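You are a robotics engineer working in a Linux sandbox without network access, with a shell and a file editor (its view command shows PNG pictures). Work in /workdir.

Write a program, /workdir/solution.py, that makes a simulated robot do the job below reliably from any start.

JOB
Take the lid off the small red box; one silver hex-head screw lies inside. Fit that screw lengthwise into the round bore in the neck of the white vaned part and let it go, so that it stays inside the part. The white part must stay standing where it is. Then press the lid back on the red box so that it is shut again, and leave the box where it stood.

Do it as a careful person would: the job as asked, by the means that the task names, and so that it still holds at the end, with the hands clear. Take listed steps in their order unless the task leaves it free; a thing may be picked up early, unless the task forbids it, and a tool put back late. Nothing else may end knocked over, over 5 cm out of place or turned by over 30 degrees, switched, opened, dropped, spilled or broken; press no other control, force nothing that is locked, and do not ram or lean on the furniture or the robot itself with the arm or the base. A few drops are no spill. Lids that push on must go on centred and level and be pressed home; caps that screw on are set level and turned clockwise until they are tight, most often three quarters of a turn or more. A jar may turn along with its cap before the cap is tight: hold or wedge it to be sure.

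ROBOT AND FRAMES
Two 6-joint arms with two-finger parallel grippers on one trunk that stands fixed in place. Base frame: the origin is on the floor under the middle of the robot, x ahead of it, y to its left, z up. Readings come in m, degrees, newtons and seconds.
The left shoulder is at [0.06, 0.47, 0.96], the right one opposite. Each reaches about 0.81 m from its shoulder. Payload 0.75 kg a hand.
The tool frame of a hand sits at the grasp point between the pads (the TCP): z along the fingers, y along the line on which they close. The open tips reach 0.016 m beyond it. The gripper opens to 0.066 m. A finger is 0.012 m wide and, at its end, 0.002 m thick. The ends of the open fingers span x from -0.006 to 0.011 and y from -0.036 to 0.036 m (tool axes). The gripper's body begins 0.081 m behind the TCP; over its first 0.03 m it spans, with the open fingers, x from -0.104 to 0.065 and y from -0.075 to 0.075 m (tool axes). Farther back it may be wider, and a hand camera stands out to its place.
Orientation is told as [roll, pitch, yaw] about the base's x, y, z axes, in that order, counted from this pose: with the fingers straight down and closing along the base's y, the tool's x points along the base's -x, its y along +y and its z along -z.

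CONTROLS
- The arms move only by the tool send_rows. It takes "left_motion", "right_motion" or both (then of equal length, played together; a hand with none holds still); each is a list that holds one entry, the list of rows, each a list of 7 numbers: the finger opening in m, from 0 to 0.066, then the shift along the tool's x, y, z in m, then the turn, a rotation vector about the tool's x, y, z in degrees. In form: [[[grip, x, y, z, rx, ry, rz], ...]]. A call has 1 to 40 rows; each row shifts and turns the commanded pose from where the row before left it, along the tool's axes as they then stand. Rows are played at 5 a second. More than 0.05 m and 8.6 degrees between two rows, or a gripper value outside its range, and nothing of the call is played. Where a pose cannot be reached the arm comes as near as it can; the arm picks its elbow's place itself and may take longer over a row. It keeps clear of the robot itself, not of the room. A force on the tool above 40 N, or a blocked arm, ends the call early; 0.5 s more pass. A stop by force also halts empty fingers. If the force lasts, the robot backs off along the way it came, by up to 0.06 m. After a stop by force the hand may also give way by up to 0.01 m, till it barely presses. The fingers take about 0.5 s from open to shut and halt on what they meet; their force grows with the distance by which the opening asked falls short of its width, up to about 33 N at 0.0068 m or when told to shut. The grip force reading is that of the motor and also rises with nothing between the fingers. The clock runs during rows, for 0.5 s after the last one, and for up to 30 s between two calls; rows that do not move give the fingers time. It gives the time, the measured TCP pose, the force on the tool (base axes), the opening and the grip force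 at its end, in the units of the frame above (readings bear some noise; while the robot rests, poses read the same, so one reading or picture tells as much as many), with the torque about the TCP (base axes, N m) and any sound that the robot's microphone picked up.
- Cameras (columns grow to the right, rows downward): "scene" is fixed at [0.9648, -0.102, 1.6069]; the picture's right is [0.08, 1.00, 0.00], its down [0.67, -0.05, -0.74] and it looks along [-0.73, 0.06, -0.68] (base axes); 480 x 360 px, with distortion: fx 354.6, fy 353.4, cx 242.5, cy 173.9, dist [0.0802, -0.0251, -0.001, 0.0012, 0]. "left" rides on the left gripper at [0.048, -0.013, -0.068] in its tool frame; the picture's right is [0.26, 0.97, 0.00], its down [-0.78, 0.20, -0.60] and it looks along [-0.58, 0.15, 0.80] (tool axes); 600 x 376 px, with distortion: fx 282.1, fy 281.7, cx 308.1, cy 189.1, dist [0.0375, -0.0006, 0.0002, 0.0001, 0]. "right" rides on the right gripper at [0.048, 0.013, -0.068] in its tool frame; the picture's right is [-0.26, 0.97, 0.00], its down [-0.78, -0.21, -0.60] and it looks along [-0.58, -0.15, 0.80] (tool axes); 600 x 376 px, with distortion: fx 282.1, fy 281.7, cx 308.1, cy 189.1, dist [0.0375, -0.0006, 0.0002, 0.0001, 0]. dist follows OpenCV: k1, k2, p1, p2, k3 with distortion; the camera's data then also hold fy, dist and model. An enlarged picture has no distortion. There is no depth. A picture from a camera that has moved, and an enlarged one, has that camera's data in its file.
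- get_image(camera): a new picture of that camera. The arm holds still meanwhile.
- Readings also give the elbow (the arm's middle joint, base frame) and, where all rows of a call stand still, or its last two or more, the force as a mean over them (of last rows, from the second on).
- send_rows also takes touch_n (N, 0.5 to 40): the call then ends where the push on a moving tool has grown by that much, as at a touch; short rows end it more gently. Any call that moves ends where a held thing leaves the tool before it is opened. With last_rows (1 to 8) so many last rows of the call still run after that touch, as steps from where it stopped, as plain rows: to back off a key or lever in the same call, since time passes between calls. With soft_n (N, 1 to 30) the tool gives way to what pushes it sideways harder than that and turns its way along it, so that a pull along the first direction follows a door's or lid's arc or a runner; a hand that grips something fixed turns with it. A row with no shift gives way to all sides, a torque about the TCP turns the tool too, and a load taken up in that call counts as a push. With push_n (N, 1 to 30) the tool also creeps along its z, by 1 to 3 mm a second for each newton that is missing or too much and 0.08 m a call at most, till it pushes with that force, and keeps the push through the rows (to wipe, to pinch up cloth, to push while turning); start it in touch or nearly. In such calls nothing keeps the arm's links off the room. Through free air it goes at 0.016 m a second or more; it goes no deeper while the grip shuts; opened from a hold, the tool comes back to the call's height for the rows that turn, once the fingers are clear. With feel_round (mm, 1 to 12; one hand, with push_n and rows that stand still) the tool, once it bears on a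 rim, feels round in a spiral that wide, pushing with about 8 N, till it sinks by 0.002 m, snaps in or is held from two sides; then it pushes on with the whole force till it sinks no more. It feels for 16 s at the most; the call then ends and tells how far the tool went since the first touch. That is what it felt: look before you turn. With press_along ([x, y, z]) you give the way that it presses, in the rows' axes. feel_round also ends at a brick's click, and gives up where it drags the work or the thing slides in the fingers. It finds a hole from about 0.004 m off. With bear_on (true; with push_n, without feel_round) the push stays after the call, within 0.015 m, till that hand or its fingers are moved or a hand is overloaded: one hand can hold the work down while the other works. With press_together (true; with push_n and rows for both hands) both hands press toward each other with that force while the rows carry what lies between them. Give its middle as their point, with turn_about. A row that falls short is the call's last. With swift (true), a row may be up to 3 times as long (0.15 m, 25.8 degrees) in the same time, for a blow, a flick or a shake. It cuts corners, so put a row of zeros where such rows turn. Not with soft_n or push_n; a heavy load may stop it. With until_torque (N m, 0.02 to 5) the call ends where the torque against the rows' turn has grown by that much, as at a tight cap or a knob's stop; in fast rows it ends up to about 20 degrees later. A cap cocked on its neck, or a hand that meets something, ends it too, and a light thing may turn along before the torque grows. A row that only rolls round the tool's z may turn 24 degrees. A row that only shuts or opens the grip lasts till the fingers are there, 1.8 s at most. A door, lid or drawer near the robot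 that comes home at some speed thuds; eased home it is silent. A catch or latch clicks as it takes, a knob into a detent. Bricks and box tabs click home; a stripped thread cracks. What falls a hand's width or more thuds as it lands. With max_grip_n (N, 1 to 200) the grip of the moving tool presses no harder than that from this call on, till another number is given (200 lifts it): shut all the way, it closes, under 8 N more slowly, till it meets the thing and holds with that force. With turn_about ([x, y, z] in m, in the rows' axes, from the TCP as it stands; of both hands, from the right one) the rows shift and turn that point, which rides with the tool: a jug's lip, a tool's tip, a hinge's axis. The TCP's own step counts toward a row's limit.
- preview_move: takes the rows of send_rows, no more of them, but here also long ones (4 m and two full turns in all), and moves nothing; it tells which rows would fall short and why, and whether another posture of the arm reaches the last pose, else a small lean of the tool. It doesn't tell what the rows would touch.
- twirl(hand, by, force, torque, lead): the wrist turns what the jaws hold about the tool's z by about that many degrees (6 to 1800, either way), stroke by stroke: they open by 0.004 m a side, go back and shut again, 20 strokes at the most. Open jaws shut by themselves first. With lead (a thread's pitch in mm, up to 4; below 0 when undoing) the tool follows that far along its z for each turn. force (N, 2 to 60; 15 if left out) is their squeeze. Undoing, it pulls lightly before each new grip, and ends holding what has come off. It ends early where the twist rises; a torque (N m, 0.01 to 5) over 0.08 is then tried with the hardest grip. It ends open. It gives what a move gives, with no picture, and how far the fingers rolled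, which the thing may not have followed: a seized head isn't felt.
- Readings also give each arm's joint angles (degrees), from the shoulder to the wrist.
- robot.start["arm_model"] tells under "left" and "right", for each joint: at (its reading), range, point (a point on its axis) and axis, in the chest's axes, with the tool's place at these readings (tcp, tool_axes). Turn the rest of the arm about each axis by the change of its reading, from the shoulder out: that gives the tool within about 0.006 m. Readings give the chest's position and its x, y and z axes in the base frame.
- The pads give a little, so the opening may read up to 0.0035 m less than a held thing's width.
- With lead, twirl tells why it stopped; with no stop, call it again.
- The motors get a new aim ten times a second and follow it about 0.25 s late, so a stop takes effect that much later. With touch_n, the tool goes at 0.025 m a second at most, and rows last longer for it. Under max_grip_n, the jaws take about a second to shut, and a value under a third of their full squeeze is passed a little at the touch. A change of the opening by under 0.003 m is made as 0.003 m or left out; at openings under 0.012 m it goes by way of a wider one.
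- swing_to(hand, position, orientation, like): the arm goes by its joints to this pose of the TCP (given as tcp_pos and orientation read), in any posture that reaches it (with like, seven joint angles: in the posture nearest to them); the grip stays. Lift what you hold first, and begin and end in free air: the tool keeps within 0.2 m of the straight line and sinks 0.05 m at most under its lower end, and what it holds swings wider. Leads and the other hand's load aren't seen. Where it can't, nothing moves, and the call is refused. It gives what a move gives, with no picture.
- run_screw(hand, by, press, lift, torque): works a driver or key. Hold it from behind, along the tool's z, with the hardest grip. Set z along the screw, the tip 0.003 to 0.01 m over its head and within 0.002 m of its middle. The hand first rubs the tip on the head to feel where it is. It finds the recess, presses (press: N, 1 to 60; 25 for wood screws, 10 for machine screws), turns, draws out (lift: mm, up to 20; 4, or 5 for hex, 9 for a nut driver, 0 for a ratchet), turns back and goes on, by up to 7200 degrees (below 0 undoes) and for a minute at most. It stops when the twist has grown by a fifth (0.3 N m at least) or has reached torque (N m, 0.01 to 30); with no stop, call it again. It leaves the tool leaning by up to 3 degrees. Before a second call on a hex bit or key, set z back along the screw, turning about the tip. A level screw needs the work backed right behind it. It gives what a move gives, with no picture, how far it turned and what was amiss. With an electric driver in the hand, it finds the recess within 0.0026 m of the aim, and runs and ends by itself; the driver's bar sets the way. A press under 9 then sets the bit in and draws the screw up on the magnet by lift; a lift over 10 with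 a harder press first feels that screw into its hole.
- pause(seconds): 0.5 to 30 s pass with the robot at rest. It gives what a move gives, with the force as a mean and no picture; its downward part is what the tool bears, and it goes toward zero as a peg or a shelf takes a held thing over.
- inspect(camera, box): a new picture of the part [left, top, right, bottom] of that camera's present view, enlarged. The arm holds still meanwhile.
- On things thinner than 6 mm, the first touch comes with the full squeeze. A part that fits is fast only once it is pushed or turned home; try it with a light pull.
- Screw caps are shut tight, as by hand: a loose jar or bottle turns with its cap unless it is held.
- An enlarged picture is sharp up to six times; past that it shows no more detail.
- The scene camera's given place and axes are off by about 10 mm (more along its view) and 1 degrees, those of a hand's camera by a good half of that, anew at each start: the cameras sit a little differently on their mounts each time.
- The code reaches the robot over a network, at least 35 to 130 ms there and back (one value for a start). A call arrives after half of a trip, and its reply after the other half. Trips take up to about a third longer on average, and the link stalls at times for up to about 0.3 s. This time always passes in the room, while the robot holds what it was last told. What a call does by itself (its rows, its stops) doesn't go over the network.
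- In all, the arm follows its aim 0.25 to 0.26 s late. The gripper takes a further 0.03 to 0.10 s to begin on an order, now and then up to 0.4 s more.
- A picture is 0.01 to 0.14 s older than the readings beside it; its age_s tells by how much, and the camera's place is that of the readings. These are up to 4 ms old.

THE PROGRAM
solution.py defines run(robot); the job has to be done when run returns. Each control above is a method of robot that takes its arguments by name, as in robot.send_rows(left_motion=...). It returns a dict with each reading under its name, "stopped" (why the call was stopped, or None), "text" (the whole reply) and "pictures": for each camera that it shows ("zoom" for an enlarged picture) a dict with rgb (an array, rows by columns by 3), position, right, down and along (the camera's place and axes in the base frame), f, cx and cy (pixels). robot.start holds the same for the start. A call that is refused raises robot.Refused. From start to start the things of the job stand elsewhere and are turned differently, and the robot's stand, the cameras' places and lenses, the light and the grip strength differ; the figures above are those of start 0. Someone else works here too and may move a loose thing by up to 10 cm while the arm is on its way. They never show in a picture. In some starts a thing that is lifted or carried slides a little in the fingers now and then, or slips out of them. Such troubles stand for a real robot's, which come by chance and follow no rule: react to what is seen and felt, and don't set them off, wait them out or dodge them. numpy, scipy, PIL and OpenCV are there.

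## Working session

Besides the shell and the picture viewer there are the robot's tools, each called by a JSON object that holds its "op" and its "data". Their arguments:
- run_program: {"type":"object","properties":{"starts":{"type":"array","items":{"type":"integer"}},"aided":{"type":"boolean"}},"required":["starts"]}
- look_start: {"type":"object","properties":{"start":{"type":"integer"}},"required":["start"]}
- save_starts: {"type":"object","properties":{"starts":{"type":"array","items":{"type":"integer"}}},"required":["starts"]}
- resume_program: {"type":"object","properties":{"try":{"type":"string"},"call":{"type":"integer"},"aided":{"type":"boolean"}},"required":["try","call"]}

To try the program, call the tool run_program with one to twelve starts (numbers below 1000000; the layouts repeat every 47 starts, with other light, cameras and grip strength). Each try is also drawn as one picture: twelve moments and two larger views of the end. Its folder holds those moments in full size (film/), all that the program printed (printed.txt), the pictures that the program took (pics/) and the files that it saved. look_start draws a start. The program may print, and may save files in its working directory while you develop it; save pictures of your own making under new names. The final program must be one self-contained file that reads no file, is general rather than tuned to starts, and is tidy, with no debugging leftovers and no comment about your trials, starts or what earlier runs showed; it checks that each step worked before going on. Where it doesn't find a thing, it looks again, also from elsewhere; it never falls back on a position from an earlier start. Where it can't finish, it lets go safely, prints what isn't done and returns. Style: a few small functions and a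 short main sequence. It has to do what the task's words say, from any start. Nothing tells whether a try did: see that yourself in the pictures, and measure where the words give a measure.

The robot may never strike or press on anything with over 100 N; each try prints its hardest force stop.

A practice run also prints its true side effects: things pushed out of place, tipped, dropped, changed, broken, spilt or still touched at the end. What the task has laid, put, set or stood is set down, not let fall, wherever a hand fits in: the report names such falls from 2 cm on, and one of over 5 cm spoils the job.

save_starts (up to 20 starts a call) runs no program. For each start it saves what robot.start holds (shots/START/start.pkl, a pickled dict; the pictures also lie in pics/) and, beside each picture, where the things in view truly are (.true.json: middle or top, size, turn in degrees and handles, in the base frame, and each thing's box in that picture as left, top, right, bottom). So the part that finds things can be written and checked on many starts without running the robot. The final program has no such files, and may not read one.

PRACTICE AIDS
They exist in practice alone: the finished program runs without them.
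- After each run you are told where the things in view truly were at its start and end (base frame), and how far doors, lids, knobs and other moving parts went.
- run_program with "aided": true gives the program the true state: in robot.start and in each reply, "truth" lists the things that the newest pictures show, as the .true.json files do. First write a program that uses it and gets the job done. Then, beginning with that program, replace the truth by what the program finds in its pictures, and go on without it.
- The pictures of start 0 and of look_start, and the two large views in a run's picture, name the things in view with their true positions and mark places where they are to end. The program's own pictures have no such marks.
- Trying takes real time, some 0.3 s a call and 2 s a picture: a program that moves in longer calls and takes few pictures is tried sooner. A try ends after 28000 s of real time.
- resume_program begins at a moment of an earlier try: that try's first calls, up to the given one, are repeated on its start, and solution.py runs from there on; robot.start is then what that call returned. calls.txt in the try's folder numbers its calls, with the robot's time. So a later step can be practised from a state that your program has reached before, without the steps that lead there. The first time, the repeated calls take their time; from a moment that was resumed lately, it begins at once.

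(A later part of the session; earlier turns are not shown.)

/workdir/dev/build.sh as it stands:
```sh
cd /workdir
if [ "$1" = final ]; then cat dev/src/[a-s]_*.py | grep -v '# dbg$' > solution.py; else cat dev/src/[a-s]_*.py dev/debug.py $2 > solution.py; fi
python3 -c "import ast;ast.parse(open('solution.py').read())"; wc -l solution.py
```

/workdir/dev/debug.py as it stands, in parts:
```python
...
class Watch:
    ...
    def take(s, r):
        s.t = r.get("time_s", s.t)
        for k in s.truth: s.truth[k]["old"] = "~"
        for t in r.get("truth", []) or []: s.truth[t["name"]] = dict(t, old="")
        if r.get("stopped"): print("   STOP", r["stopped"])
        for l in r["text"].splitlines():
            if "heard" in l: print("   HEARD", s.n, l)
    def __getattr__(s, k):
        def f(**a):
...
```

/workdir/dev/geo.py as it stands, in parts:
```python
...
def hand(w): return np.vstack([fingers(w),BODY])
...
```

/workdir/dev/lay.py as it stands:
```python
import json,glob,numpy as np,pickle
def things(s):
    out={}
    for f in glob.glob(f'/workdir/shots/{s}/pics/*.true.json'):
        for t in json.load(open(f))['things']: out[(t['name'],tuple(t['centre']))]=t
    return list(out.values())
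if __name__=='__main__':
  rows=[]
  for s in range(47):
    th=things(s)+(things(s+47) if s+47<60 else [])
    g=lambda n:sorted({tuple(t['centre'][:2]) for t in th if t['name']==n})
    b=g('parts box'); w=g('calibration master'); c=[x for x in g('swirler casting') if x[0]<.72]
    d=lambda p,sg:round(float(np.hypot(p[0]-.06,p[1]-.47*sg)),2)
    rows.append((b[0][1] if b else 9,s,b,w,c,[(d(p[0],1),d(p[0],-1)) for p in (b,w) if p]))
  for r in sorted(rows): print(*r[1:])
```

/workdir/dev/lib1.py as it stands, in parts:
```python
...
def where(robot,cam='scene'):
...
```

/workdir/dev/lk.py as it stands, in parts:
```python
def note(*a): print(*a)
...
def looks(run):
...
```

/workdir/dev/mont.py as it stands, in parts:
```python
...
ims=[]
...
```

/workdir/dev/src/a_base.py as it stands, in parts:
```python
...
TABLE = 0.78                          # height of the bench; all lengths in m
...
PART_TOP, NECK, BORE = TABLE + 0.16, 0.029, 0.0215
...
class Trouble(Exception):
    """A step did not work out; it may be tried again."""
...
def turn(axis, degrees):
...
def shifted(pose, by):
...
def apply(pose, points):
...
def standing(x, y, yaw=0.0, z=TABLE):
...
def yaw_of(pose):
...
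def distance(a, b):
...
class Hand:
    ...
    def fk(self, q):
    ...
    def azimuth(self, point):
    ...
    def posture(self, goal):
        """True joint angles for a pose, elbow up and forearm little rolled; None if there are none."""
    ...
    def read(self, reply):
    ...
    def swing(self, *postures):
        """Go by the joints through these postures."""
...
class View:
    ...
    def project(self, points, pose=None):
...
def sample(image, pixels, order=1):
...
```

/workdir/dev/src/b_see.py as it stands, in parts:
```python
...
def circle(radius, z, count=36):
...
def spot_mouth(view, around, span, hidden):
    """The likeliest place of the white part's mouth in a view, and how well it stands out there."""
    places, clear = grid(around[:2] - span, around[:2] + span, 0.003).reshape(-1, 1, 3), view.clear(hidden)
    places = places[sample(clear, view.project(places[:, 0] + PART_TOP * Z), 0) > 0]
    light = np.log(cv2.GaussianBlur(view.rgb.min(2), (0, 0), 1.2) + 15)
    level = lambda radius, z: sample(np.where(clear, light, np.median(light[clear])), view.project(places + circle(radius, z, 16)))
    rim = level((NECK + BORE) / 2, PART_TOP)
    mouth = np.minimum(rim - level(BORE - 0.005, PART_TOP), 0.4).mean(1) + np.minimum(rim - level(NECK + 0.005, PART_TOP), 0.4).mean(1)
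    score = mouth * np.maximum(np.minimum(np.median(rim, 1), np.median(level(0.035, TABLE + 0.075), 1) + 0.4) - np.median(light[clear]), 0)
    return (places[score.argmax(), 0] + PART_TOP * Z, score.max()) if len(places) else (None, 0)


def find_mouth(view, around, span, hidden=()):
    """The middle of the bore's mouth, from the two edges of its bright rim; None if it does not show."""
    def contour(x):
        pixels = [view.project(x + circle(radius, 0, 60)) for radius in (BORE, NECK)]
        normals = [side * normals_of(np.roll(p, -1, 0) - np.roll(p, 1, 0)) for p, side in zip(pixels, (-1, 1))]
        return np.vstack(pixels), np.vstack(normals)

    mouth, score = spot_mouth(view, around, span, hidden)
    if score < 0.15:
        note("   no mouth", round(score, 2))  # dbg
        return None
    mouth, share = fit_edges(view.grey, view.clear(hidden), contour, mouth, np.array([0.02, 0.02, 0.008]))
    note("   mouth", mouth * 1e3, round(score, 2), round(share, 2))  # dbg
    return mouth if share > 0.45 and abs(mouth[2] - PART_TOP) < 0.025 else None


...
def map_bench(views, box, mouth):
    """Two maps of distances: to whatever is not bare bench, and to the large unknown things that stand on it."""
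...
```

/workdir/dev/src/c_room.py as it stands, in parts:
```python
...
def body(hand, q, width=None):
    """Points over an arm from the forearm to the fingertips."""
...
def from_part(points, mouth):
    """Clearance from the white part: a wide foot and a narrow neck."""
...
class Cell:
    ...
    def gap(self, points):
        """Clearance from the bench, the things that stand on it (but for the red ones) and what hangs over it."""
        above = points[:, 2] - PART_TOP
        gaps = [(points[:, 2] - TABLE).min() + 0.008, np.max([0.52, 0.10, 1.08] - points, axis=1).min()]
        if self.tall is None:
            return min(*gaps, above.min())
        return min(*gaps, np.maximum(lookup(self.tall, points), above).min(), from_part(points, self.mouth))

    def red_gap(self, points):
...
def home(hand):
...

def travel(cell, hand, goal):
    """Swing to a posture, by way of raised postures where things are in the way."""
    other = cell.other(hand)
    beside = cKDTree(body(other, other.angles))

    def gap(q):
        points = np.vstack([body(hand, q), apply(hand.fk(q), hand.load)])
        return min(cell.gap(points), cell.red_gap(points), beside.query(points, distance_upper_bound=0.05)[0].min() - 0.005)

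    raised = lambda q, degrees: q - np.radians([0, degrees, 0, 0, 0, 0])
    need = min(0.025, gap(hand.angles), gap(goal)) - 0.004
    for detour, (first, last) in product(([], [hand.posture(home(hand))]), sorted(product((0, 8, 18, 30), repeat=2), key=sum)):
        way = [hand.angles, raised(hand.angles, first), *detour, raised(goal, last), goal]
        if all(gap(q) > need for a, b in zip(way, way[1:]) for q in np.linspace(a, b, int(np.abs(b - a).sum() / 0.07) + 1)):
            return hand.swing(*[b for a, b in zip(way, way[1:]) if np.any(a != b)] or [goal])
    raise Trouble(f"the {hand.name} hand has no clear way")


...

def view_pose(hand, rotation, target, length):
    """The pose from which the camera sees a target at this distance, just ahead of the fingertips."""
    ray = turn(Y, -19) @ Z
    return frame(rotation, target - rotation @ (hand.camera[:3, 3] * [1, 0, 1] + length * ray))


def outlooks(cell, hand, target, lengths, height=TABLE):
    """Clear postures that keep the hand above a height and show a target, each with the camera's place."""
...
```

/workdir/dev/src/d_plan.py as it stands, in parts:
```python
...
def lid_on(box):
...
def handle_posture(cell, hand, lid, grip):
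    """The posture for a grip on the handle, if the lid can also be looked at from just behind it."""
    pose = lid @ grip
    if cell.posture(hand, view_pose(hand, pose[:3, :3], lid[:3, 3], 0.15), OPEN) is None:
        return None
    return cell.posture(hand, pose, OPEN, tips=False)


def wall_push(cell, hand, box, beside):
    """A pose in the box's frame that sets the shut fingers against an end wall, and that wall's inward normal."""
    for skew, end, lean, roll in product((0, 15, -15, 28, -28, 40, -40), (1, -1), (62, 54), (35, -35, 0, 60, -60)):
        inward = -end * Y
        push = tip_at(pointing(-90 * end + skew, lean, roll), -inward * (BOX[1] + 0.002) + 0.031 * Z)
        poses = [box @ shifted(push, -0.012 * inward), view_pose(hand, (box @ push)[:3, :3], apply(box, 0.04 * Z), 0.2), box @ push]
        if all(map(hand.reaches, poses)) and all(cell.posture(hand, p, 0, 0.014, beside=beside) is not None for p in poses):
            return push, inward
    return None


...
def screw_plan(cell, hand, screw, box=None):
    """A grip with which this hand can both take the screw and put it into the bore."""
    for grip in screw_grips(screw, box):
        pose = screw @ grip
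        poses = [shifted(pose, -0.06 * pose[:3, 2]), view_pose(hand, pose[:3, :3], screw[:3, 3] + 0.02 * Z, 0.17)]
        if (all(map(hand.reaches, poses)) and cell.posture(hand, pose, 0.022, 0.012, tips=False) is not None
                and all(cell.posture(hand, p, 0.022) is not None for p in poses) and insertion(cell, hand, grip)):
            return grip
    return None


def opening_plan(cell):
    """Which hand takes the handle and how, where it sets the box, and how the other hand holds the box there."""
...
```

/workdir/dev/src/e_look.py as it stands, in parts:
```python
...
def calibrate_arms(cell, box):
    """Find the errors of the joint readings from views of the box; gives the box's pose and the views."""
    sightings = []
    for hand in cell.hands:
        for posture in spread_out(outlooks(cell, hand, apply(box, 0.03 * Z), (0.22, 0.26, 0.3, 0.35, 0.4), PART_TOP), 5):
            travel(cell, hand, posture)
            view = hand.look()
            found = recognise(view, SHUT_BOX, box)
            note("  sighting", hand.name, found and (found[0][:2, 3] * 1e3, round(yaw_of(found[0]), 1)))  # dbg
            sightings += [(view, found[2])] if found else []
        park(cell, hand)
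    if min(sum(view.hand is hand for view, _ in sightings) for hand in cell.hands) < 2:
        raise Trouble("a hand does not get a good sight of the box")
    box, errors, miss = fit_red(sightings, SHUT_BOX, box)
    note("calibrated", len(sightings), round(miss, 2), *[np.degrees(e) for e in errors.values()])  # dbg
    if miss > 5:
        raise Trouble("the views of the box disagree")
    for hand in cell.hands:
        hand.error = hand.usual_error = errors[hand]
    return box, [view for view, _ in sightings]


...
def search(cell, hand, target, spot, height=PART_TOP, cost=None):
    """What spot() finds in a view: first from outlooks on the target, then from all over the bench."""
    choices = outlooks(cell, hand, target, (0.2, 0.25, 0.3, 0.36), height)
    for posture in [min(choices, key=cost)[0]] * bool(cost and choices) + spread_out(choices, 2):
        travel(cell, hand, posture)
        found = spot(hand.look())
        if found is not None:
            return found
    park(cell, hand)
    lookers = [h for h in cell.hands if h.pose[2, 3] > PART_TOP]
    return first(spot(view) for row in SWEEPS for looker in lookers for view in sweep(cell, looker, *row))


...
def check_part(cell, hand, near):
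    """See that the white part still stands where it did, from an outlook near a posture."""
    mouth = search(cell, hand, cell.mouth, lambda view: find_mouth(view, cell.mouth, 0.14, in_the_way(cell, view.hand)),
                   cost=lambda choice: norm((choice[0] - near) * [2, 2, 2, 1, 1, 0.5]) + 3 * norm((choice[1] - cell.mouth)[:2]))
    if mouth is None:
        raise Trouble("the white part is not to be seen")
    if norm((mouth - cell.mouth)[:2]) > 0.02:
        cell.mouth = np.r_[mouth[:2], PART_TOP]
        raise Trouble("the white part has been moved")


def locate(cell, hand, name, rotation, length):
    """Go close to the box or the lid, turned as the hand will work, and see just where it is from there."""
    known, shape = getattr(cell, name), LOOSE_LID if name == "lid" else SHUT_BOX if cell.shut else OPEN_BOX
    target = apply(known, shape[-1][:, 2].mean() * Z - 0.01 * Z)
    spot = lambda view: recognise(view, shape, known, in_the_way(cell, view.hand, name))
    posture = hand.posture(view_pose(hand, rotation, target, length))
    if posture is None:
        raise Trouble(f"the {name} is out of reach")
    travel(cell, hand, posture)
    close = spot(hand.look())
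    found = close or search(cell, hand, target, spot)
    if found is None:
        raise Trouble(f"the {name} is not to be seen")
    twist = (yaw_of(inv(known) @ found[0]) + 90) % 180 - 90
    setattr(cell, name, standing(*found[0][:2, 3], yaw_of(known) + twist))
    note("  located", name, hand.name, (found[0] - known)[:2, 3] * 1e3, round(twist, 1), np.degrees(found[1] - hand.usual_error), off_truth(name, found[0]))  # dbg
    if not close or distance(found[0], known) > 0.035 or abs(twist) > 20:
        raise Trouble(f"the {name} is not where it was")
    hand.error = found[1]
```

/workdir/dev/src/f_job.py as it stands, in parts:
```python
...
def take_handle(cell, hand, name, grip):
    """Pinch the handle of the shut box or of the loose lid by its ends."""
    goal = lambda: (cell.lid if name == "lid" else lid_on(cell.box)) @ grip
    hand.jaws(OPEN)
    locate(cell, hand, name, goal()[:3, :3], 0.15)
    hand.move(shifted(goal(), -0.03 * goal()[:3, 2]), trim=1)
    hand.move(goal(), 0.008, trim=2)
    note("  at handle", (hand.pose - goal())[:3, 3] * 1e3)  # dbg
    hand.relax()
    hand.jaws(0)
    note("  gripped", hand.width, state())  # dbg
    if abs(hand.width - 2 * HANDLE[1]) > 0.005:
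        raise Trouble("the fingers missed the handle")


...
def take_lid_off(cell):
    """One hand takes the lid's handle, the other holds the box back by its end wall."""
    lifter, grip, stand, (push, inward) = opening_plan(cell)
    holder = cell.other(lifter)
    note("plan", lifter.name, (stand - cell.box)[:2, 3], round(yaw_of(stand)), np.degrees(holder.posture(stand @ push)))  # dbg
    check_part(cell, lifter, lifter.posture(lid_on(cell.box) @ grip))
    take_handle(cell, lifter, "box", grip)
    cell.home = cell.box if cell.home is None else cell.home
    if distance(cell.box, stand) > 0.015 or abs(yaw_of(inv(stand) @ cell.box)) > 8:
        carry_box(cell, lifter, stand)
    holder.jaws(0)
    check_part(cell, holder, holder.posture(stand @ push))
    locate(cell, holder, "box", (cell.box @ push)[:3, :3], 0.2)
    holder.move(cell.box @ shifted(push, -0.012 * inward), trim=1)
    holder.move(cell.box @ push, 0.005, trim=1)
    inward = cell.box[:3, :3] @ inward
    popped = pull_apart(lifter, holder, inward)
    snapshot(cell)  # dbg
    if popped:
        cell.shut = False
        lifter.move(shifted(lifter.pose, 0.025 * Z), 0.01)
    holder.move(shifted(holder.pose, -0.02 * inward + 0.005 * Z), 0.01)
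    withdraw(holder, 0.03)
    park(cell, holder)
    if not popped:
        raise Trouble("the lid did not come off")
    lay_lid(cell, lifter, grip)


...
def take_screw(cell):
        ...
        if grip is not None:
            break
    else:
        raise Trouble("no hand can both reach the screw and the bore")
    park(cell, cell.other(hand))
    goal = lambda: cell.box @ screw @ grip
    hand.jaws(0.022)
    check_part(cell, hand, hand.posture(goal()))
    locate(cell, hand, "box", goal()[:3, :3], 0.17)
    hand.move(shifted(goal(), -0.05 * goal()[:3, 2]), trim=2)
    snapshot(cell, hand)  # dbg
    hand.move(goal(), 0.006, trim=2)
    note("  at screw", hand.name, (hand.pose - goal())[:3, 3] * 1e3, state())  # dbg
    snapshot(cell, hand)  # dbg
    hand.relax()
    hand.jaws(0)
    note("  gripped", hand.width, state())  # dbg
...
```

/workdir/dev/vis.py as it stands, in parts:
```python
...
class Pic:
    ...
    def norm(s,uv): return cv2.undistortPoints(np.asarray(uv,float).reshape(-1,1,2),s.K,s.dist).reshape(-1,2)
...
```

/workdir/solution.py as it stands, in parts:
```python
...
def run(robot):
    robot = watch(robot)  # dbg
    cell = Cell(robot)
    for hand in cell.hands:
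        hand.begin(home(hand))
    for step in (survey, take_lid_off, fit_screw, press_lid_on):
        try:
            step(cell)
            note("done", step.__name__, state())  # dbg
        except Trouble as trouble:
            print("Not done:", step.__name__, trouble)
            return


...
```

View /workdir/dev/v.png

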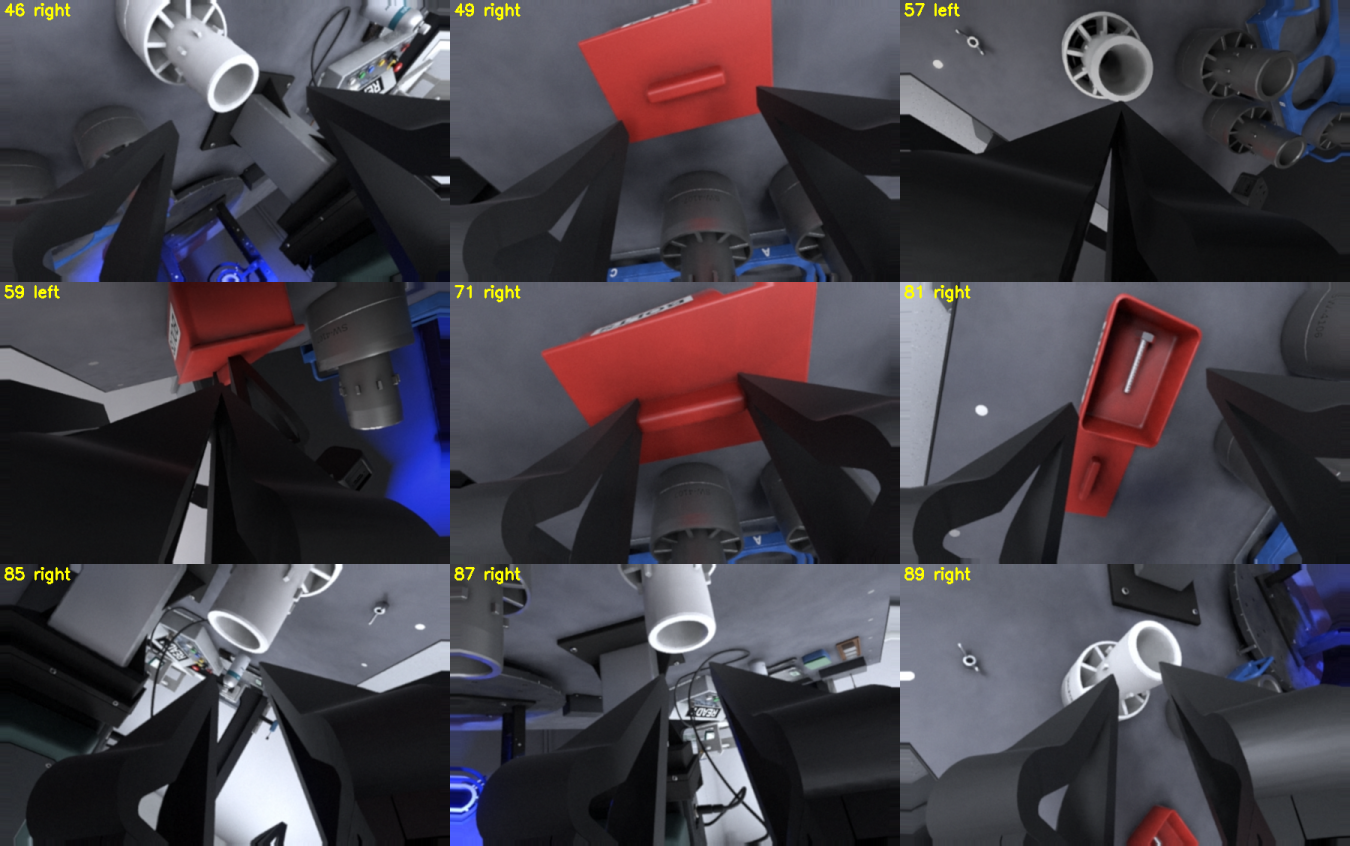

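```bash
cd /workdir && python3 - <<'EOF'
p='/workdir/dev/src/b_see.py'; s=open(p).read()
old=s[s.index("    light = np.log(cv2.GaussianBlur(view.rgb.min(2), (0, 0), 1.2) + 15)"):s.index("def find_mouth")]
new='''    if len(places) == 0:
        return around, 0
    light = np.log(cv2.GaussianBlur(view.rgb.min(2), (0, 0), 1.2) + 15)
    light = np.where(clear, light - np.median(light[clear]), 0)
    ring = lambda image, radius, z: sample(image, view.project(places + circle(radius, z, 16)))
    rim = ring(light, (NECK + BORE) / 2, PART_TOP)
    edges = sum(np.minimum(rim - ring(light, radius, PART_TOP), 0.4).mean(1) for radius in (BORE - 0.005, NECK + 0.005))
    foot = np.median(ring(light, 0.035, TABLE + 0.075) + 1 - ring(clear, 0.035, TABLE + 0.075), 1)
    score = edges * np.maximum(np.minimum(np.median(rim, 1), foot + 0.4), 0)
    return places[score.argmax(), 0] + PART_TOP * Z, score.max()


'''
s=s.replace(old,new); open(p,'w').write(s)
EOF
cat > dev/d1.py <<'EOF'
exec(open('/workdir/dev/lk.py').read().split("if __name__")[0])
c,get,ns=looks('022_start1')
for n in(46,57,85,87,89):
    v=get(n); v.hand.error=v.hand.usual_error; find_mouth(v,np.array([.433,.131,.94]),.14)
c,get,ns=looks('022_start28')
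V=[get(n) for n in ns]; e={v.hand:v.hand.error for v in V}; get(47); R=c.hands[1]; R.q=R.posture(home(R))
L=c.hands[0]
import re
R.error=np.radians([-0.6,-0.7,0.8,1.1,-0.7,3.4])
c.box=standing(.43,.035); c.mouth=np.array([.4894,.2692,.94]); c.free,c.tall=map_bench(V[:-1],c.box,c.mouth)
A,grip,stand,_=opening_plan(c); g=L.posture(view_pose(L,(lid_on(c.box)@grip)[:3,:3],apply(c.box,.046*Z),.15))
print(np.degrees(L.angles),np.degrees(g))
for q in np.linspace(L.angles,g,12):
    P=body(L,q); print(L.fk(q)[:3,3],'%.3f %.3f %.3f %.3f'%(c.gap(P),c.red_gap(P),from_part(P,c.mouth),np.max([0.52, 0.10, 1.08] - P, axis=1).min()))
EOF
python3 dev/d1.py
```

```text
   mouth [437.18 128.85 945.06] 0.65 0.7
   mouth [434.93 135.48 940.86] 0.4 0.59
   mouth [438.15 128.75 944.72] 0.49 0.72
   mouth [437.88 127.19 944.47] 0.68 0.6
   mouth [438.04 127.18 942.95] 0.51 0.52
[ 23.04   4.22  56.08  10.93 102.46 101.69] [49.96 50.05 40.51  0.03 89.46 49.92]
[0.41 0.28 1.22] 0.045 0.394 0.262 0.045
[0.43 0.26 1.19] 0.029 0.366 0.237 0.029
[0.44 0.23 1.17] 0.017 0.338 0.213 0.017
[0.45 0.21 1.15] 0.002 0.307 0.189 0.002
[0.45 0.19 1.12] -0.014 0.275 0.166 -0.014
[0.46 0.16 1.09] -0.026 0.242 0.145 -0.026
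[0.46 0.14 1.06] -0.034 0.209 0.130 -0.034
[0.46 0.12 1.03] -0.038 0.176 0.123 -0.038
[0.45 0.09 1.  ] -0.031 0.142 0.122 -0.031
[0.45 0.07 0.97] -0.022 0.108 0.123 -0.022
[0.44 0.05 0.94] 0.006 0.076 0.130 0.006
[0.43 0.04 0.9 ] 0.040 0.043 0.139 0.040
```

```bash
cd /workdir && python3 - <<'EOF'
import sys; sys.path.insert(0,'dev')
from lay import things
import collections
D=collections.defaultdict(set)
for s in range(60):
    for t in things(s):
        if any(k in t['name'] for k in('scan','cable','plug','socket','post','stand')): D[t['name']].add((tuple(t['centre']),tuple(t.get('size',()))))
for k,v in D.items(): print(k,sorted(v)[:6],len(v))
EOF
ls runs/022_start28/film | head -30
```

```text
green data cable [((0.554, 0.341, 1.241), ()), ((0.554, 0.391, 1.241), ()), ((0.604, 0.241, 1.241), ()), ((0.604, 0.291, 1.241), ()), ((0.604, 0.341, 1.241), ()), ((0.604, 0.391, 1.241), ())] 7
data plug [((0.55, 0.276, 1.226), (0.014, 0.014, 0.06)), ((0.55, 0.326, 1.226), (0.014, 0.014, 0.06)), ((0.6, 0.176, 1.226), (0.014, 0.014, 0.06)), ((0.6, 0.226, 1.226), (0.014, 0.014, 0.06)), ((0.6, 0.276, 1.226), (0.014, 0.014, 0.06)), ((0.6, 0.326, 1.226), (0.014, 0.014, 0.06))] 8
grey trigger cable [((0.554, 0.332, 1.27), ()), ((0.554, 0.382, 1.27), ()), ((0.604, 0.232, 1.27), ()), ((0.604, 0.282, 1.27), ()), ((0.604, 0.332, 1.27), ()), ((0.604, 0.382, 1.27), ())] 7
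black link cable [((0.607, 0.489, 1.161), ()), ((0.657, 0.389, 1.161), ()), ((0.657, 0.439, 1.161), ()), ((0.707, 0.389, 1.161), ())] 4
trigger plug [((0.559, 0.281, 1.268), (0.013, 0.013, 0.064)), ((0.559, 0.331, 1.268), (0.013, 0.013, 0.064)), ((0.609, 0.181, 1.268), (0.013, 0.013, 0.064)), ((0.609, 0.231, 1.268), (0.013, 0.013, 0.064)), ((0.609, 0.281, 1.268), (0.013, 0.013, 0.064)), ((0.609, 0.331, 1.268), (0.013, 0.013, 0.064))] 8
camera box data socket [((0.579, 0.259, 1.226), ()), ((0.579, 0.309, 1.226), ()), ((0.629, 0.159, 1.226), ()), ((0.629, 0.209, 1.226), ()), ((0.629, 0.259, 1.226), ()), ((0.629, 0.309, 1.226), ())] 7
camera box trigger socket [((0.587, 0.265, 1.268), ()), ((0.587, 0.315, 1.268), ()), ((0.637, 0.165, 1.268), ()), ((0.637, 0.215, 1.268), ()), ((0.637, 0.265, 1.268), ()), ((0.637, 0.315, 1.268), ())] 7
black scanner lead [((0.662, 0.497, 0.937), ()), ((0.662, 0.547, 0.937), ()), ((0.712, 0.447, 0.937), ()), ((0.712, 0.497, 0.937), ()), ((0.712, 0.547, 0.937), ()), ((0.762, 0.447, 0.937), ())] 6
scanner box [((0.705, 0.292, 1.23), (0.246, 0.29, 0.326)), ((0.705, 0.342, 1.23), (0.246, 0.29, 0.326)), ((0.755, 0.291, 1.23), (0.246, 0.29, 0.326)), ((0.755, 0.292, 1.23), (0.246, 0.29, 0.326)), ((0.755, 0.342, 1.23), (0.246, 0.29, 0.326))] 5
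00_0s.png
01_15s.png
02_23s.png
03_38s.png
04_55s.png
05_77s.png
06_83s.png
07_96s.png
08_121s.png
09_138s.png
10_153s.png
11_163s.png
```

View /workdir/runs/022_start28/film.png

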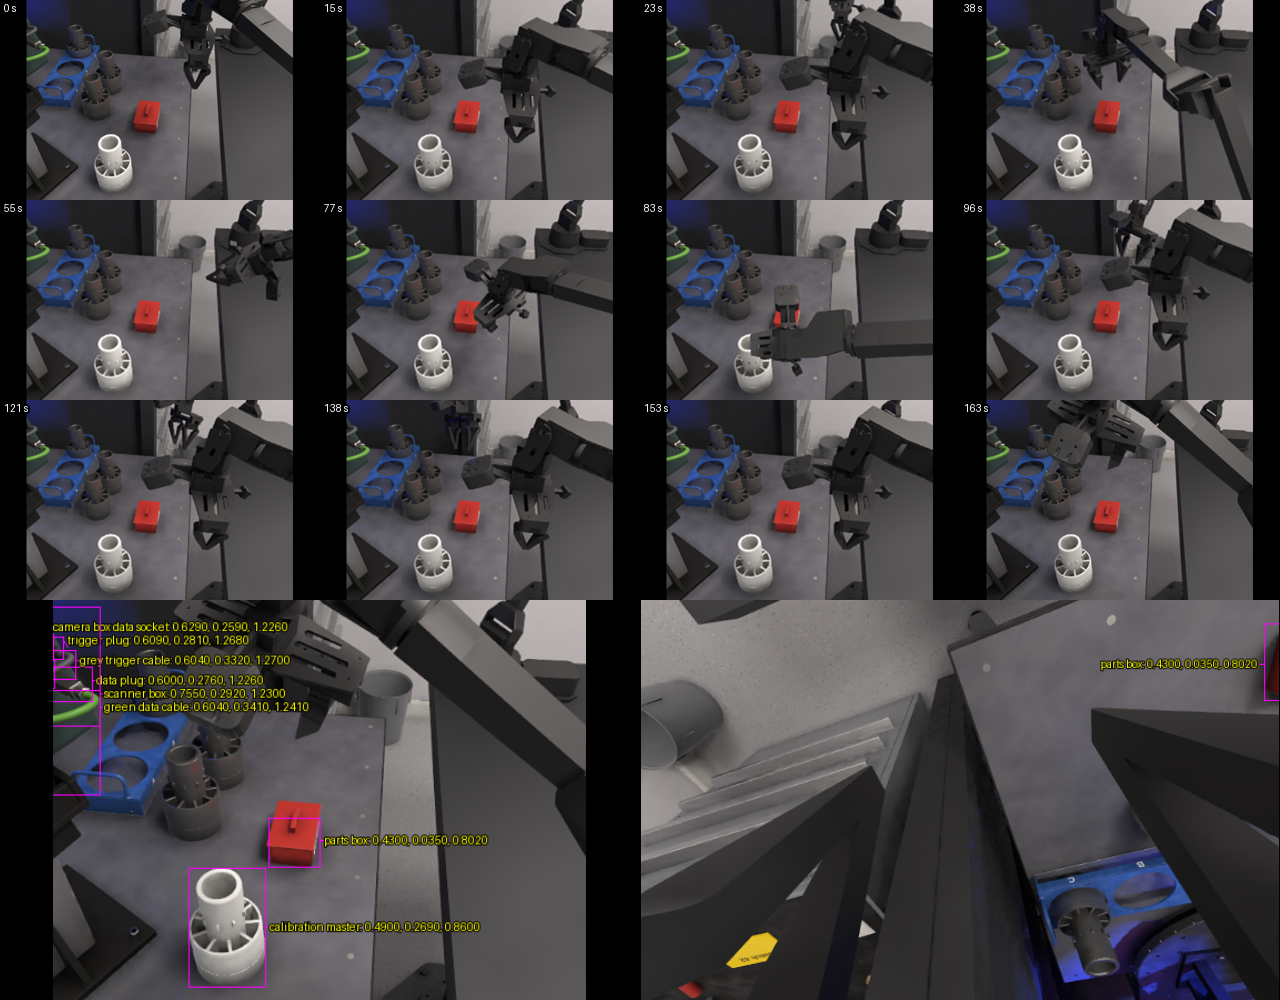

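```bash
cd /workdir && python3 - <<'EOF'
p='/workdir/dev/src/c_room.py'; s=open(p).read()
s=s.replace("gaps = [(points[:, 2] - TABLE).min() + 0.008, np.max([0.52, 0.10, 1.08] - points, axis=1).min()]",
 "gaps = [(points[:, 2] - TABLE).min() + 0.008] + [np.max(corner - points, axis=1).min() for corner in OVERHEAD]")
s=s.replace("SLABS = ","OVERHEAD = ([0.51, 0.12, 1.17], [0.57, 0.02, 1.05])    # the scanner and its leads fill the room beyond these corners\nSLABS = ")
old=s[s.index("def travel("):s.index("def view_pose")]
new='''def retreats(hand, q):
    """A posture, and the same with the hand raised and drawn in, more and more."""
    pose = hand.fk(q)
    inward = turn(Z, hand.azimuth(pose[:3, 3])) @ -X
    poses = [shifted(pose, up * Z + back * inward) for up, back in sorted(product((0, 0.06, 0.13, 0.2), (0, 0.08, 0.16)), key=sum)[1:]]
    return [q] + [p for p in map(hand.posture, poses) if p is not None and np.abs(p - q).max() < 1.5]


def travel(cell, hand, goal):
    """Swing to a posture, by way of other postures where things are in the way."""
    if goal is None:
        raise Trouble(f"the {hand.name} hand does not reach")
    other = cell.other(hand)
    beside = cKDTree(body(other, other.angles))

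    def gap(q):
        points = np.vstack([body(hand, q), apply(hand.fk(q), hand.load)])
        return min(cell.gap(points), cell.red_gap(points), beside.query(points, distance_upper_bound=0.05)[0].min() - 0.005)

    need = min(0.028, gap(hand.angles), gap(goal)) - 0.004
    clear = lambda a, b: all(gap(q) > need for q in np.linspace(a, b, int(np.abs(b - a).sum() / 0.07) + 2))
    if clear(hand.angles, goal):
        return hand.swing(goal)
    starts, ends = ([q for q in retreats(hand, end) if clear(q, end)] for end in (hand.angles, goal))
    for detour in ([], [hand.posture(home(hand))]):
        for i, j in sorted(product(range(len(starts)), range(len(ends))), key=sum):
            way = [starts[i], *detour, ends[j]]
            if all(map(clear, way, way[1:])):
                return hand.swing(*way[i == 0:], *[goal][:j])
    raise Trouble(f"the {hand.name} hand has no clear way")


def park(cell, hand):
    hand.error = hand.usual_error
    if distance(hand.pose, home(hand)) > 0.04:
        travel(cell, hand, hand.posture(home(hand)))


'''
s=s.replace(old,new)
s=s.replace("    ray = turn(Y, -19) @ Z\n","    ray = turn(Y, -21) @ Z\n")
open(p,'w').write(s)
p='/workdir/dev/src/e_look.py'; s=open(p).read()
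s=s.replace("    choices = outlooks(cell, hand, target, (0.2, 0.25, 0.3, 0.36), height)\n","    choices, hand.error = outlooks(cell, hand, target, (0.2, 0.25, 0.3, 0.36), height), hand.usual_error\n")
s=s.replace("if norm((mouth - cell.mouth)[:2]) > 0.02:","if norm((mouth - cell.mouth)[:2]) > 0.022:")
s=s.replace('''    target = apply(known, shape[-1][:, 2].mean() * Z - 0.01 * Z)
''','''    target, hand.error = apply(known, 0.01 * Z if name == "lid" else 0.035 * Z), hand.usual_error
''')
s=s.replace('''    posture = hand.posture(view_pose(hand, rotation, target, length))
    if posture is None:
        raise Trouble(f"the {name} is out of reach")
    travel(cell, hand, posture)
''','''    travel(cell, hand, hand.posture(view_pose(hand, rotation, target, length)))
''')
open(p,'w').write(s)
p='/workdir/dev/src/d_plan.py'; s=open(p).read()
s=s.replace("view_pose(hand, pose[:3, :3], lid[:3, 3], 0.15)","view_pose(hand, pose[:3, :3], lid[:3, 3] + 0.01 * Z * np.sign(TABLE + 0.02 - lid[2, 3]), 0.17)")
s=s.replace("apply(box, 0.04 * Z), 0.2)","apply(box, 0.035 * Z), 0.23)")
s=s.replace("view_pose(hand, pose[:3, :3], screw[:3, 3] + 0.02 * Z, 0.17)","view_pose(hand, pose[:3, :3], (screw if box is None else box)[:3, 3] + 0.035 * Z, 0.17)")
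open(p,'w').write(s)
p='/workdir/dev/src/f_job.py'; s=open(p).read()
s=s.replace("goal()[:3, :3], 0.15)","goal()[:3, :3], 0.17)").replace("(cell.box @ push)[:3, :3], 0.2)","(cell.box @ push)[:3, :3], 0.23)")
open(p,'w').write(s)
p='/workdir/dev/src/e_look.py'; s=open(p).read()
s=s.replace('''            note("  sighting", hand.name, found and (found[0][:2, 3] * 1e3, round(yaw_of(found[0]), 1)))  # dbg\n''','')
open(p,'w').write(s)
p='/workdir/dev/src/b_see.py'; s=open(p).read()
s=s.replace('''        note("   no mouth", round(score, 2))  # dbg\n''','''        span < 0.2 and note("   no mouth", round(score, 2))  # dbg\n''')
open(p,'w').write(s)
EOF
bash dev/build.sh
```

```text
1227 solution.py
```

{"op": "run_program", "data": {"starts": [1,28,25], "aided": true}}

```text
start 1: the program ran to its end; ended at 160 s after 47 calls; force stops 0; side effects: none; picture: runs/023_start1/film.png
truly, at the start (base frame, m): parts box middle [0.38, -0.11, 0.802], turned -90.0 degrees; calibration master middle [0.433, 0.131, 0.86], turned 160.0 degrees; parts box lid middle [0.38, -0.11, 0.835], turned -90.0 degrees; wing nut middle [0.32, 0.24, 0.79], turned -90.0 degrees; swirler casting middle [0.56, -0.135, 0.86], turned 170.0 degrees; swirler casting middle [0.57, 0.005, 0.86], turned -170.0 degrees
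truly, at the end (base frame, m): parts box middle [0.38, -0.11, 0.802], turned -90.0 degrees; calibration master middle [0.439, 0.228, 0.86], turned 160.0 degrees; parts box lid middle [0.38, -0.11, 0.835], turned -90.0 degrees; swirler casting middle [0.57, 0.005, 0.86], turned -170.0 degrees; wing nut middle [0.32, 0.24, 0.79], turned -90.0 degrees; swirler casting middle [0.56, -0.135, 0.86], turned 170.0 degrees
 45 calibrated 10 1.11 [ 0.9  0.2 -0.4 -2.3 -1.2 -0.4] [ 0.3 -0.   0.1 -2.4 -0.3  0.1]
 45    mouth [435.4 133.3 941.3] 0.44 0.95
 45 done survey B(380.0 -110.0 802.0 y-90 t0) L(380.0 -110.0 835.0 y-90 t0) W(439.0 228.0 860.0 y160 t0)
 45 plan right [0. 0.] 0 [ 56.8  40.7 100.6 -11.9 -23.6 -26.6]
 47    mouth [444.6 224.6 945.5] 0.7 0.76
Not done: take_lid_off the white part has been moved
cpu 6 sim 159.9 calls 47

start 28: the program ran to its end; ended at 223 s after 75 calls; force stops 1, the hardest at 40 N; side effects: red box/cap is still touched; picture: runs/023_start28/film.png
truly, at the start (base frame, m): parts box middle [0.43, 0.035, 0.802], turned -90.0 degrees; calibration master middle [0.49, 0.269, 0.86], turned -17.0 degrees; data plug middle [0.6, 0.276, 1.226], turned -120.0 degrees; parts box lid middle [0.43, 0.035, 0.835], turned -90.0 degrees; camera box data socket middle [0.629, 0.259, 1.226], slid to -0.0 (shut 0.0, open 0.0); trigger plug middle [0.609, 0.281, 1.268], turned -120.0 degrees; green data cable middle [0.604, 0.341, 1.241]; grey trigger cable middle [0.604, 0.332, 1.27]; wing nut middle [0.37, 0.385, 0.79], turned -90.0 degrees; swirler casting middle [0.61, -0.135, 0.86], turned 170.0 degrees; swirler casting middle [0.62, 0.005, 0.86], turned -170.0 degrees
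truly, at the end (base frame, m): parts box middle [0.431, 0.034, 0.804], turned -90.0 degrees; calibration master middle [0.49, 0.269, 0.86], turned -17.0 degrees; parts box lid middle [0.431, 0.034, 0.837], turned -90.0 degrees; swirler casting middle [0.62, 0.005, 0.86], turned -170.0 degrees; swirler casting middle [0.61, -0.135, 0.86], turned 170.0 degrees; blue component rack middle [0.785, -0.185, 0.83], turned -90.0 degrees
truly, parts that move: camera box data socket slides from 0 (shut) to 0 (open) mm: -0 at the start, -0 to -0 on the way, -0 at the end
 48 calibrated 10 1.62 [ 0.4 -0.  -0.1 -1.7 -1.1  0.8] [-0.6 -0.8  0.7  1.1 -0.8  3.3]
 48    mouth [491.4 267.7 941.1] 0.4 0.98
 48 done survey B(430.0 35.0 802.0 y-90 t0) L~(430.0 35.0 835.0 y-90 t0) W(490.0 269.0 860.0 y-17 t0)
 48 plan left [0. 0.] 0 [ 34.6  44.1  92.9 -86.1 -46.5  85.4]
 50    mouth [495.3 269.  941. ] 0.3 0.96
 54   located box left [-3.5 -1.9] -0.2 [ 0.  -0.2 -0.   1.1  0.3 -0. ] ('off', array([ 1.9, -1.7]))
 59   at handle [ 0.6 -0.3  1.6]
 61   gripped 0.0488 B(432.0 33.0 805.0 y-90 t0) L(431.0 33.0 838.0 y-90 t0) W(490.0 269.0 860.0 y-17 t0)
 64    no mouth -0.0
 66    no mouth 0.11
 68    mouth [451.9 251.3 941.4] 0.17 0.08
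   STOP stopped in row 9 (right hand): the force on the tool passed its limit at 40 N (the readings are from after the stop); the commanded pose is now the measured one
Not done: take_lid_off stopped in row 9 (right hand): the force on the tool passed its limit at 40 N (the readings are from after the stop); the commanded pose is now the measured one
cpu 7 sim 223.3 calls 75

start 25: the program ran to its end; ended at 232 s after 81 calls; force stops 0; side effects: red box/cap is still touched; picture: runs/023_start25/film.png
truly, at the start (base frame, m): parts box middle [0.38, -0.237, 0.802], turned -90.0 degrees; calibration master middle [0.409, -0.034, 0.86], turned -88.0 degrees; green data cable middle [0.554, 0.341, 1.241]; grey trigger cable middle [0.554, 0.332, 1.27]; data plug middle [0.55, 0.276, 1.226], turned -120.0 degrees; trigger plug middle [0.559, 0.281, 1.268], turned -120.0 degrees; parts box lid middle [0.38, -0.237, 0.835], turned -90.0 degrees; black scanner lead middle [0.662, 0.497, 0.937]; matting spray can middle [0.555, 0.665, 0.848], turned -90.0 degrees; scanner box middle [0.705, 0.292, 1.23], turned -120.0 degrees; swirler casting middle [0.56, -0.135, 0.86], turned 170.0 degrees
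truly, at the end (base frame, m): parts box middle [0.363, -0.235, 0.802], turned -89.0 degrees; calibration master middle [0.409, -0.034, 0.86], turned -88.0 degrees; parts box lid middle [0.363, -0.235, 0.835], turned -89.0 degrees; swirler casting middle [0.56, -0.135, 0.86], turned 170.0 degrees; green data cable middle [0.554, 0.341, 1.241]; data plug middle [0.55, 0.276, 1.226], turned -120.0 degrees; swirler casting middle [0.57, 0.005, 0.86], turned -170.0 degrees; grey trigger cable middle [0.554, 0.332, 1.27]; trigger plug middle [0.559, 0.281, 1.268], turned -120.0 degrees; wing nut middle [0.32, 0.113, 0.79], turned -90.0 degrees; blue component rack middle [0.735, -0.185, 0.83], turned -90.0 degrees
 47 calibrated 10 1.32 [-1.6  0.1 -0.5  2.8  0.9 -1.2] [-1.6  0.3 -0.5  0.6  0.   1. ]
 47    mouth [420.9 -41.7 941.2] 0.57 0.96
 47 done survey B(380.0 -237.0 802.0 y-90 t0) L(380.0 -237.0 835.0 y-90 t0) W(409.0 -34.0 860.0 y-88 t0)
 47 plan right [-0.  0.] -1 [  70.8   57.7   63.5   84.9  -17.8 -109.9]
 49    mouth [422.4 -40.8 938.4] 0.47 0.82
 52   located box right [-2.2  2.2] -0.9 [-0.  -0.2 -0.1  1.   0.1  0. ] ('off', array([ 6.3, -5.2]))
 57   at handle [0.6 0.4 1.1]
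 59   gripped 0.049 B(380.0 -237.0 803.0 y-90 t0) L(380.0 -237.0 836.0 y-90 t0) W(409.0 -34.0 860.0 y-88 t0)
 67    no mouth 0.04
 69    mouth [415.1 -35.3 939.3] 0.35 0.45
 72    mouth [364.1  96.1 942.5] 0.28 0.26
 81    no mouth 0.01
 81    mouth [411.4 -36.2 940.1] 0.21 0.38
 81    no mouth -0.0
Not done: take_lid_off the left hand does not reach
cpu 6 sim 231.6 calls 81
```

```bash
cd /workdir && python3 dev/lk.py 023_start25 60 90 .6; cp dev/v.png /tmp/a.png; tail -8 runs/023_start28/calls.txt | cut -c1-250; python3 dev/mont.py 3 .6 runs/023_start28/film/1[01]*.png runs/023_start28/pics/06[468]_right.png runs/023_start28/pics/07*_right.png; python3 -c "
import cv2,numpy as np
a=cv2.imread('/tmp/a.png');b=cv2.imread('/workdir/dev/v.png');cv2.imwrite('/workdir/dev/v.png',np.vstack([a,b]))"
```

```text
[4, 6, 8, 11, 13, 15, 18, 21, 24, 26, 29, 33, 36, 40, 42, 45, 49, 52, 67, 69, 72, 76, 78, 80]
68 209.3 s get_image
69 214.7 s send_rows
70 216.2 s send_rows
71 217.4 s send_rows
72 217.5 s get_image
73 220.9 s send_rows
74 221.0 s get_image
75 223.3 s send_rows[ WARN:0@0.034] global loadsave.cpp:275 findDecoder imread_('runs/023_start28/pics/07*_right.png'): can't open/read file: check file path/integrity
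Traceback (most recent call last):
  File "/workdir/dev/mont.py", line 7, in <module>
    k=min(600/im.shape[1],376/im.shape[0],1); im=cv2.resize(im,None,fx=k,fy=k,interpolation=cv2.INTER_AREA)
              ^^^^^^^^
AttributeError: 'NoneType' object has no attribute 'shape'
```

View /workdir/dev/v.png

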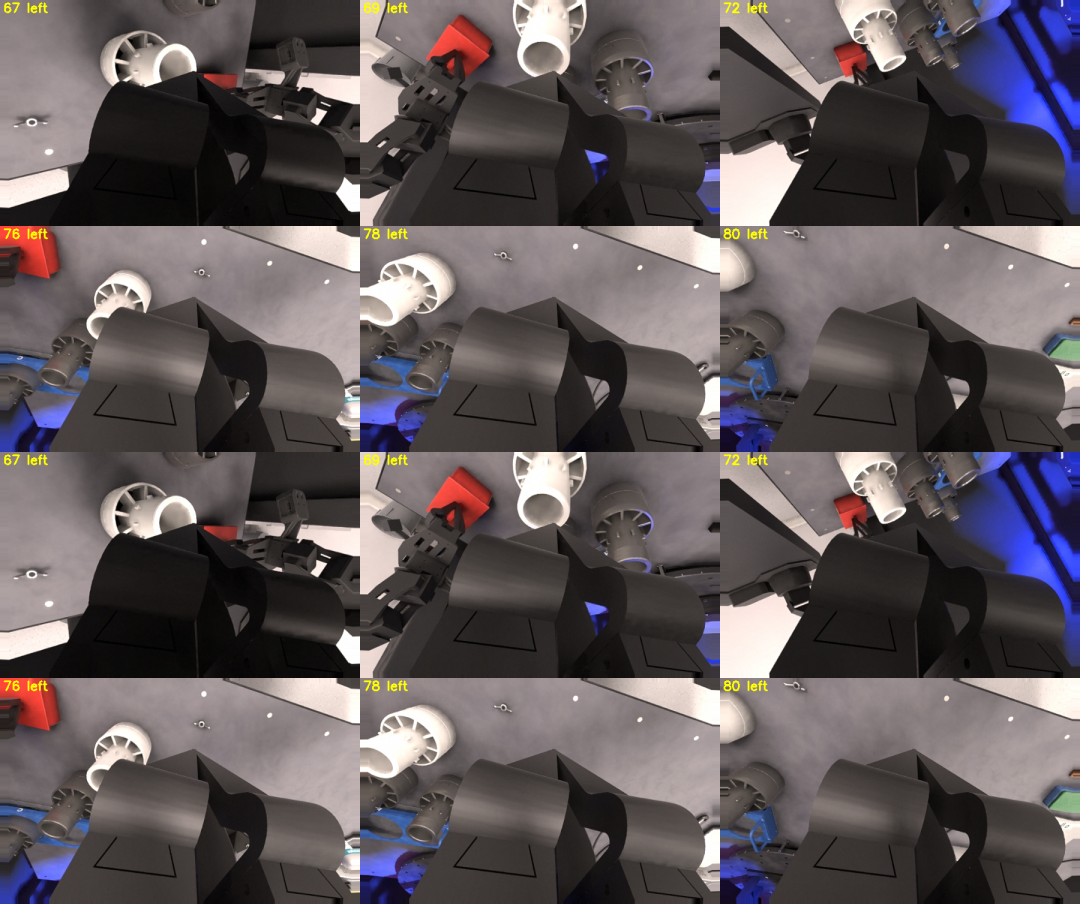

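```bash
cd /workdir && ls runs/023_start28/pics | grep png | tail -5;  python3 dev/mont.py 3 .75 runs/023_start28/film/09*.png runs/023_start28/film/1[01]*.png $(ls runs/023_start28/pics/*_right.png | tail -3)
```

```text
085_right.png
087_right.png
089_right.png
094_right.png
096_right.png
```

View /workdir/dev/v.png

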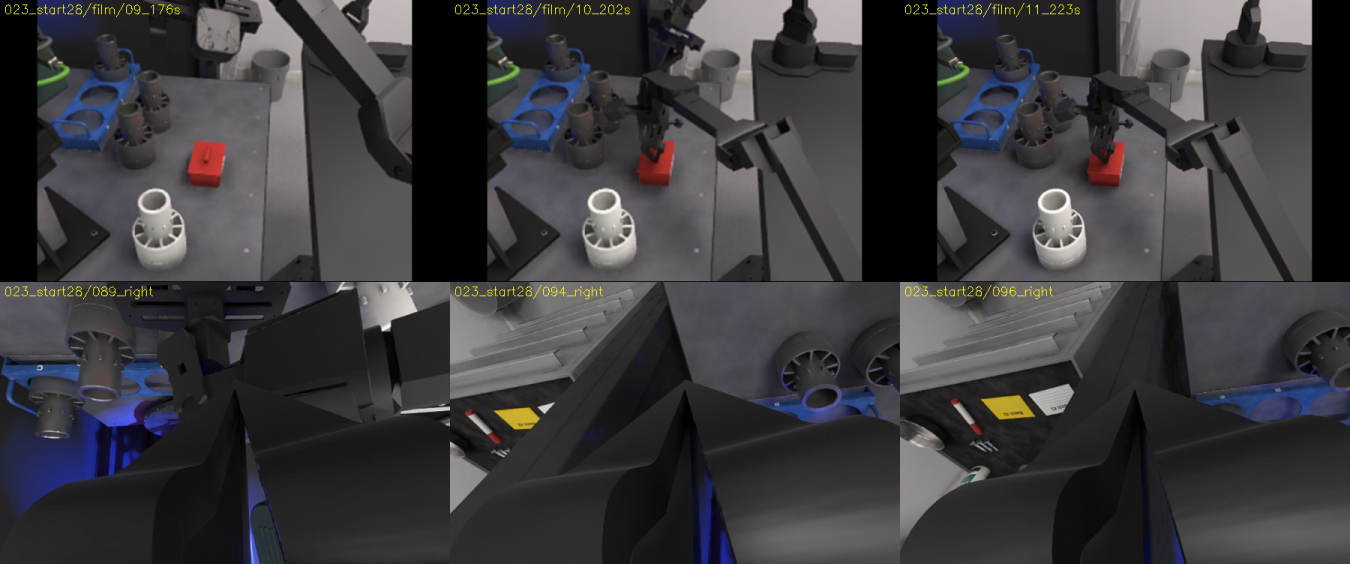

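```bash
cd /workdir && cat > dev/d2.py <<'EOF'
exec(open('/workdir/dev/lk.py').read().split("if __name__")[0])
c,get,ns=looks('023_start28')
for n in ns[-7:]:
    v=get(n); print(n,v.hand.name,np.degrees(v.q).round(),v.hand.pose[:3,3],v.hand.pose[:3,2])
EOF
python3 dev/d2.py; sed -n 60,80p runs/023_start28/calls.txt; ls runs/023_start28
```

```text
50 left [ 35.  12.  46.  -2. 104. 138.] [0.43 0.23 1.21] [ 0.31 -0.15 -0.94]
54 left [50. 48. 42.  2. 90. 49.] [0.42 0.03 0.91] [ 0. -0. -1.]
64 right [51. 22. 71. -1. 48.  5.] [ 0.43 -0.01  1.05] [ 0.41  0.5  -0.76]
66 right [50. 32. 26.  2. 97.  3.] [ 0.41 -0.05  1.16] [ 0.24  0.36 -0.9 ]
68 right [ 70.  38.  37. -31.  85.  44.] [0.36 0.04 1.08] [ 0.58  0.13 -0.8 ]
72 right [ 39.  17.  40. -18. 126.  27.] [ 0.39 -0.27  1.2 ] [ 0.11 -0.21 -0.97]
74 right [ 22.   5.  50. -17. 123.  10.] [ 0.38 -0.39  1.23] [ 0.11 -0.2  -0.97]
60 193.0 s send_rows
61 194.5 s send_rows
62 195.6 s send_rows
63 201.7 s send_rows
64 201.8 s get_image
65 204.0 s send_rows
66 204.0 s get_image
67 209.3 s send_rows
68 209.3 s get_image
69 214.7 s send_rows
70 216.2 s send_rows
71 217.4 s send_rows
72 217.5 s get_image
73 220.9 s send_rows
74 221.0 s get_image
75 223.3 s send_rows
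calls.txt
film
film.png
looks.pkl
pics
printed.txt
solution.py
```

```bash
cd /workdir && python3 - <<'EOF'
p='/workdir/dev/debug.py'; s=open(p).read()
s=s.replace('''            if "heard" in l: print("   HEARD", s.n, l)
''','''            if not l.startswith(("left_", "right_", "chest", "time_s", "truth", "arm_model")) and s.n and "picture" not in l: print("   TEXT", s.n, l[:260])
''')
open(p,'w').write(s)
EOF
bash dev/build.sh; sed -i 's/^    for step in (survey, take_lid_off, fit_screw, press_lid_on):/    for step in (survey, take_lid_off):/' solution.py
```

```text
1227 solution.py
```

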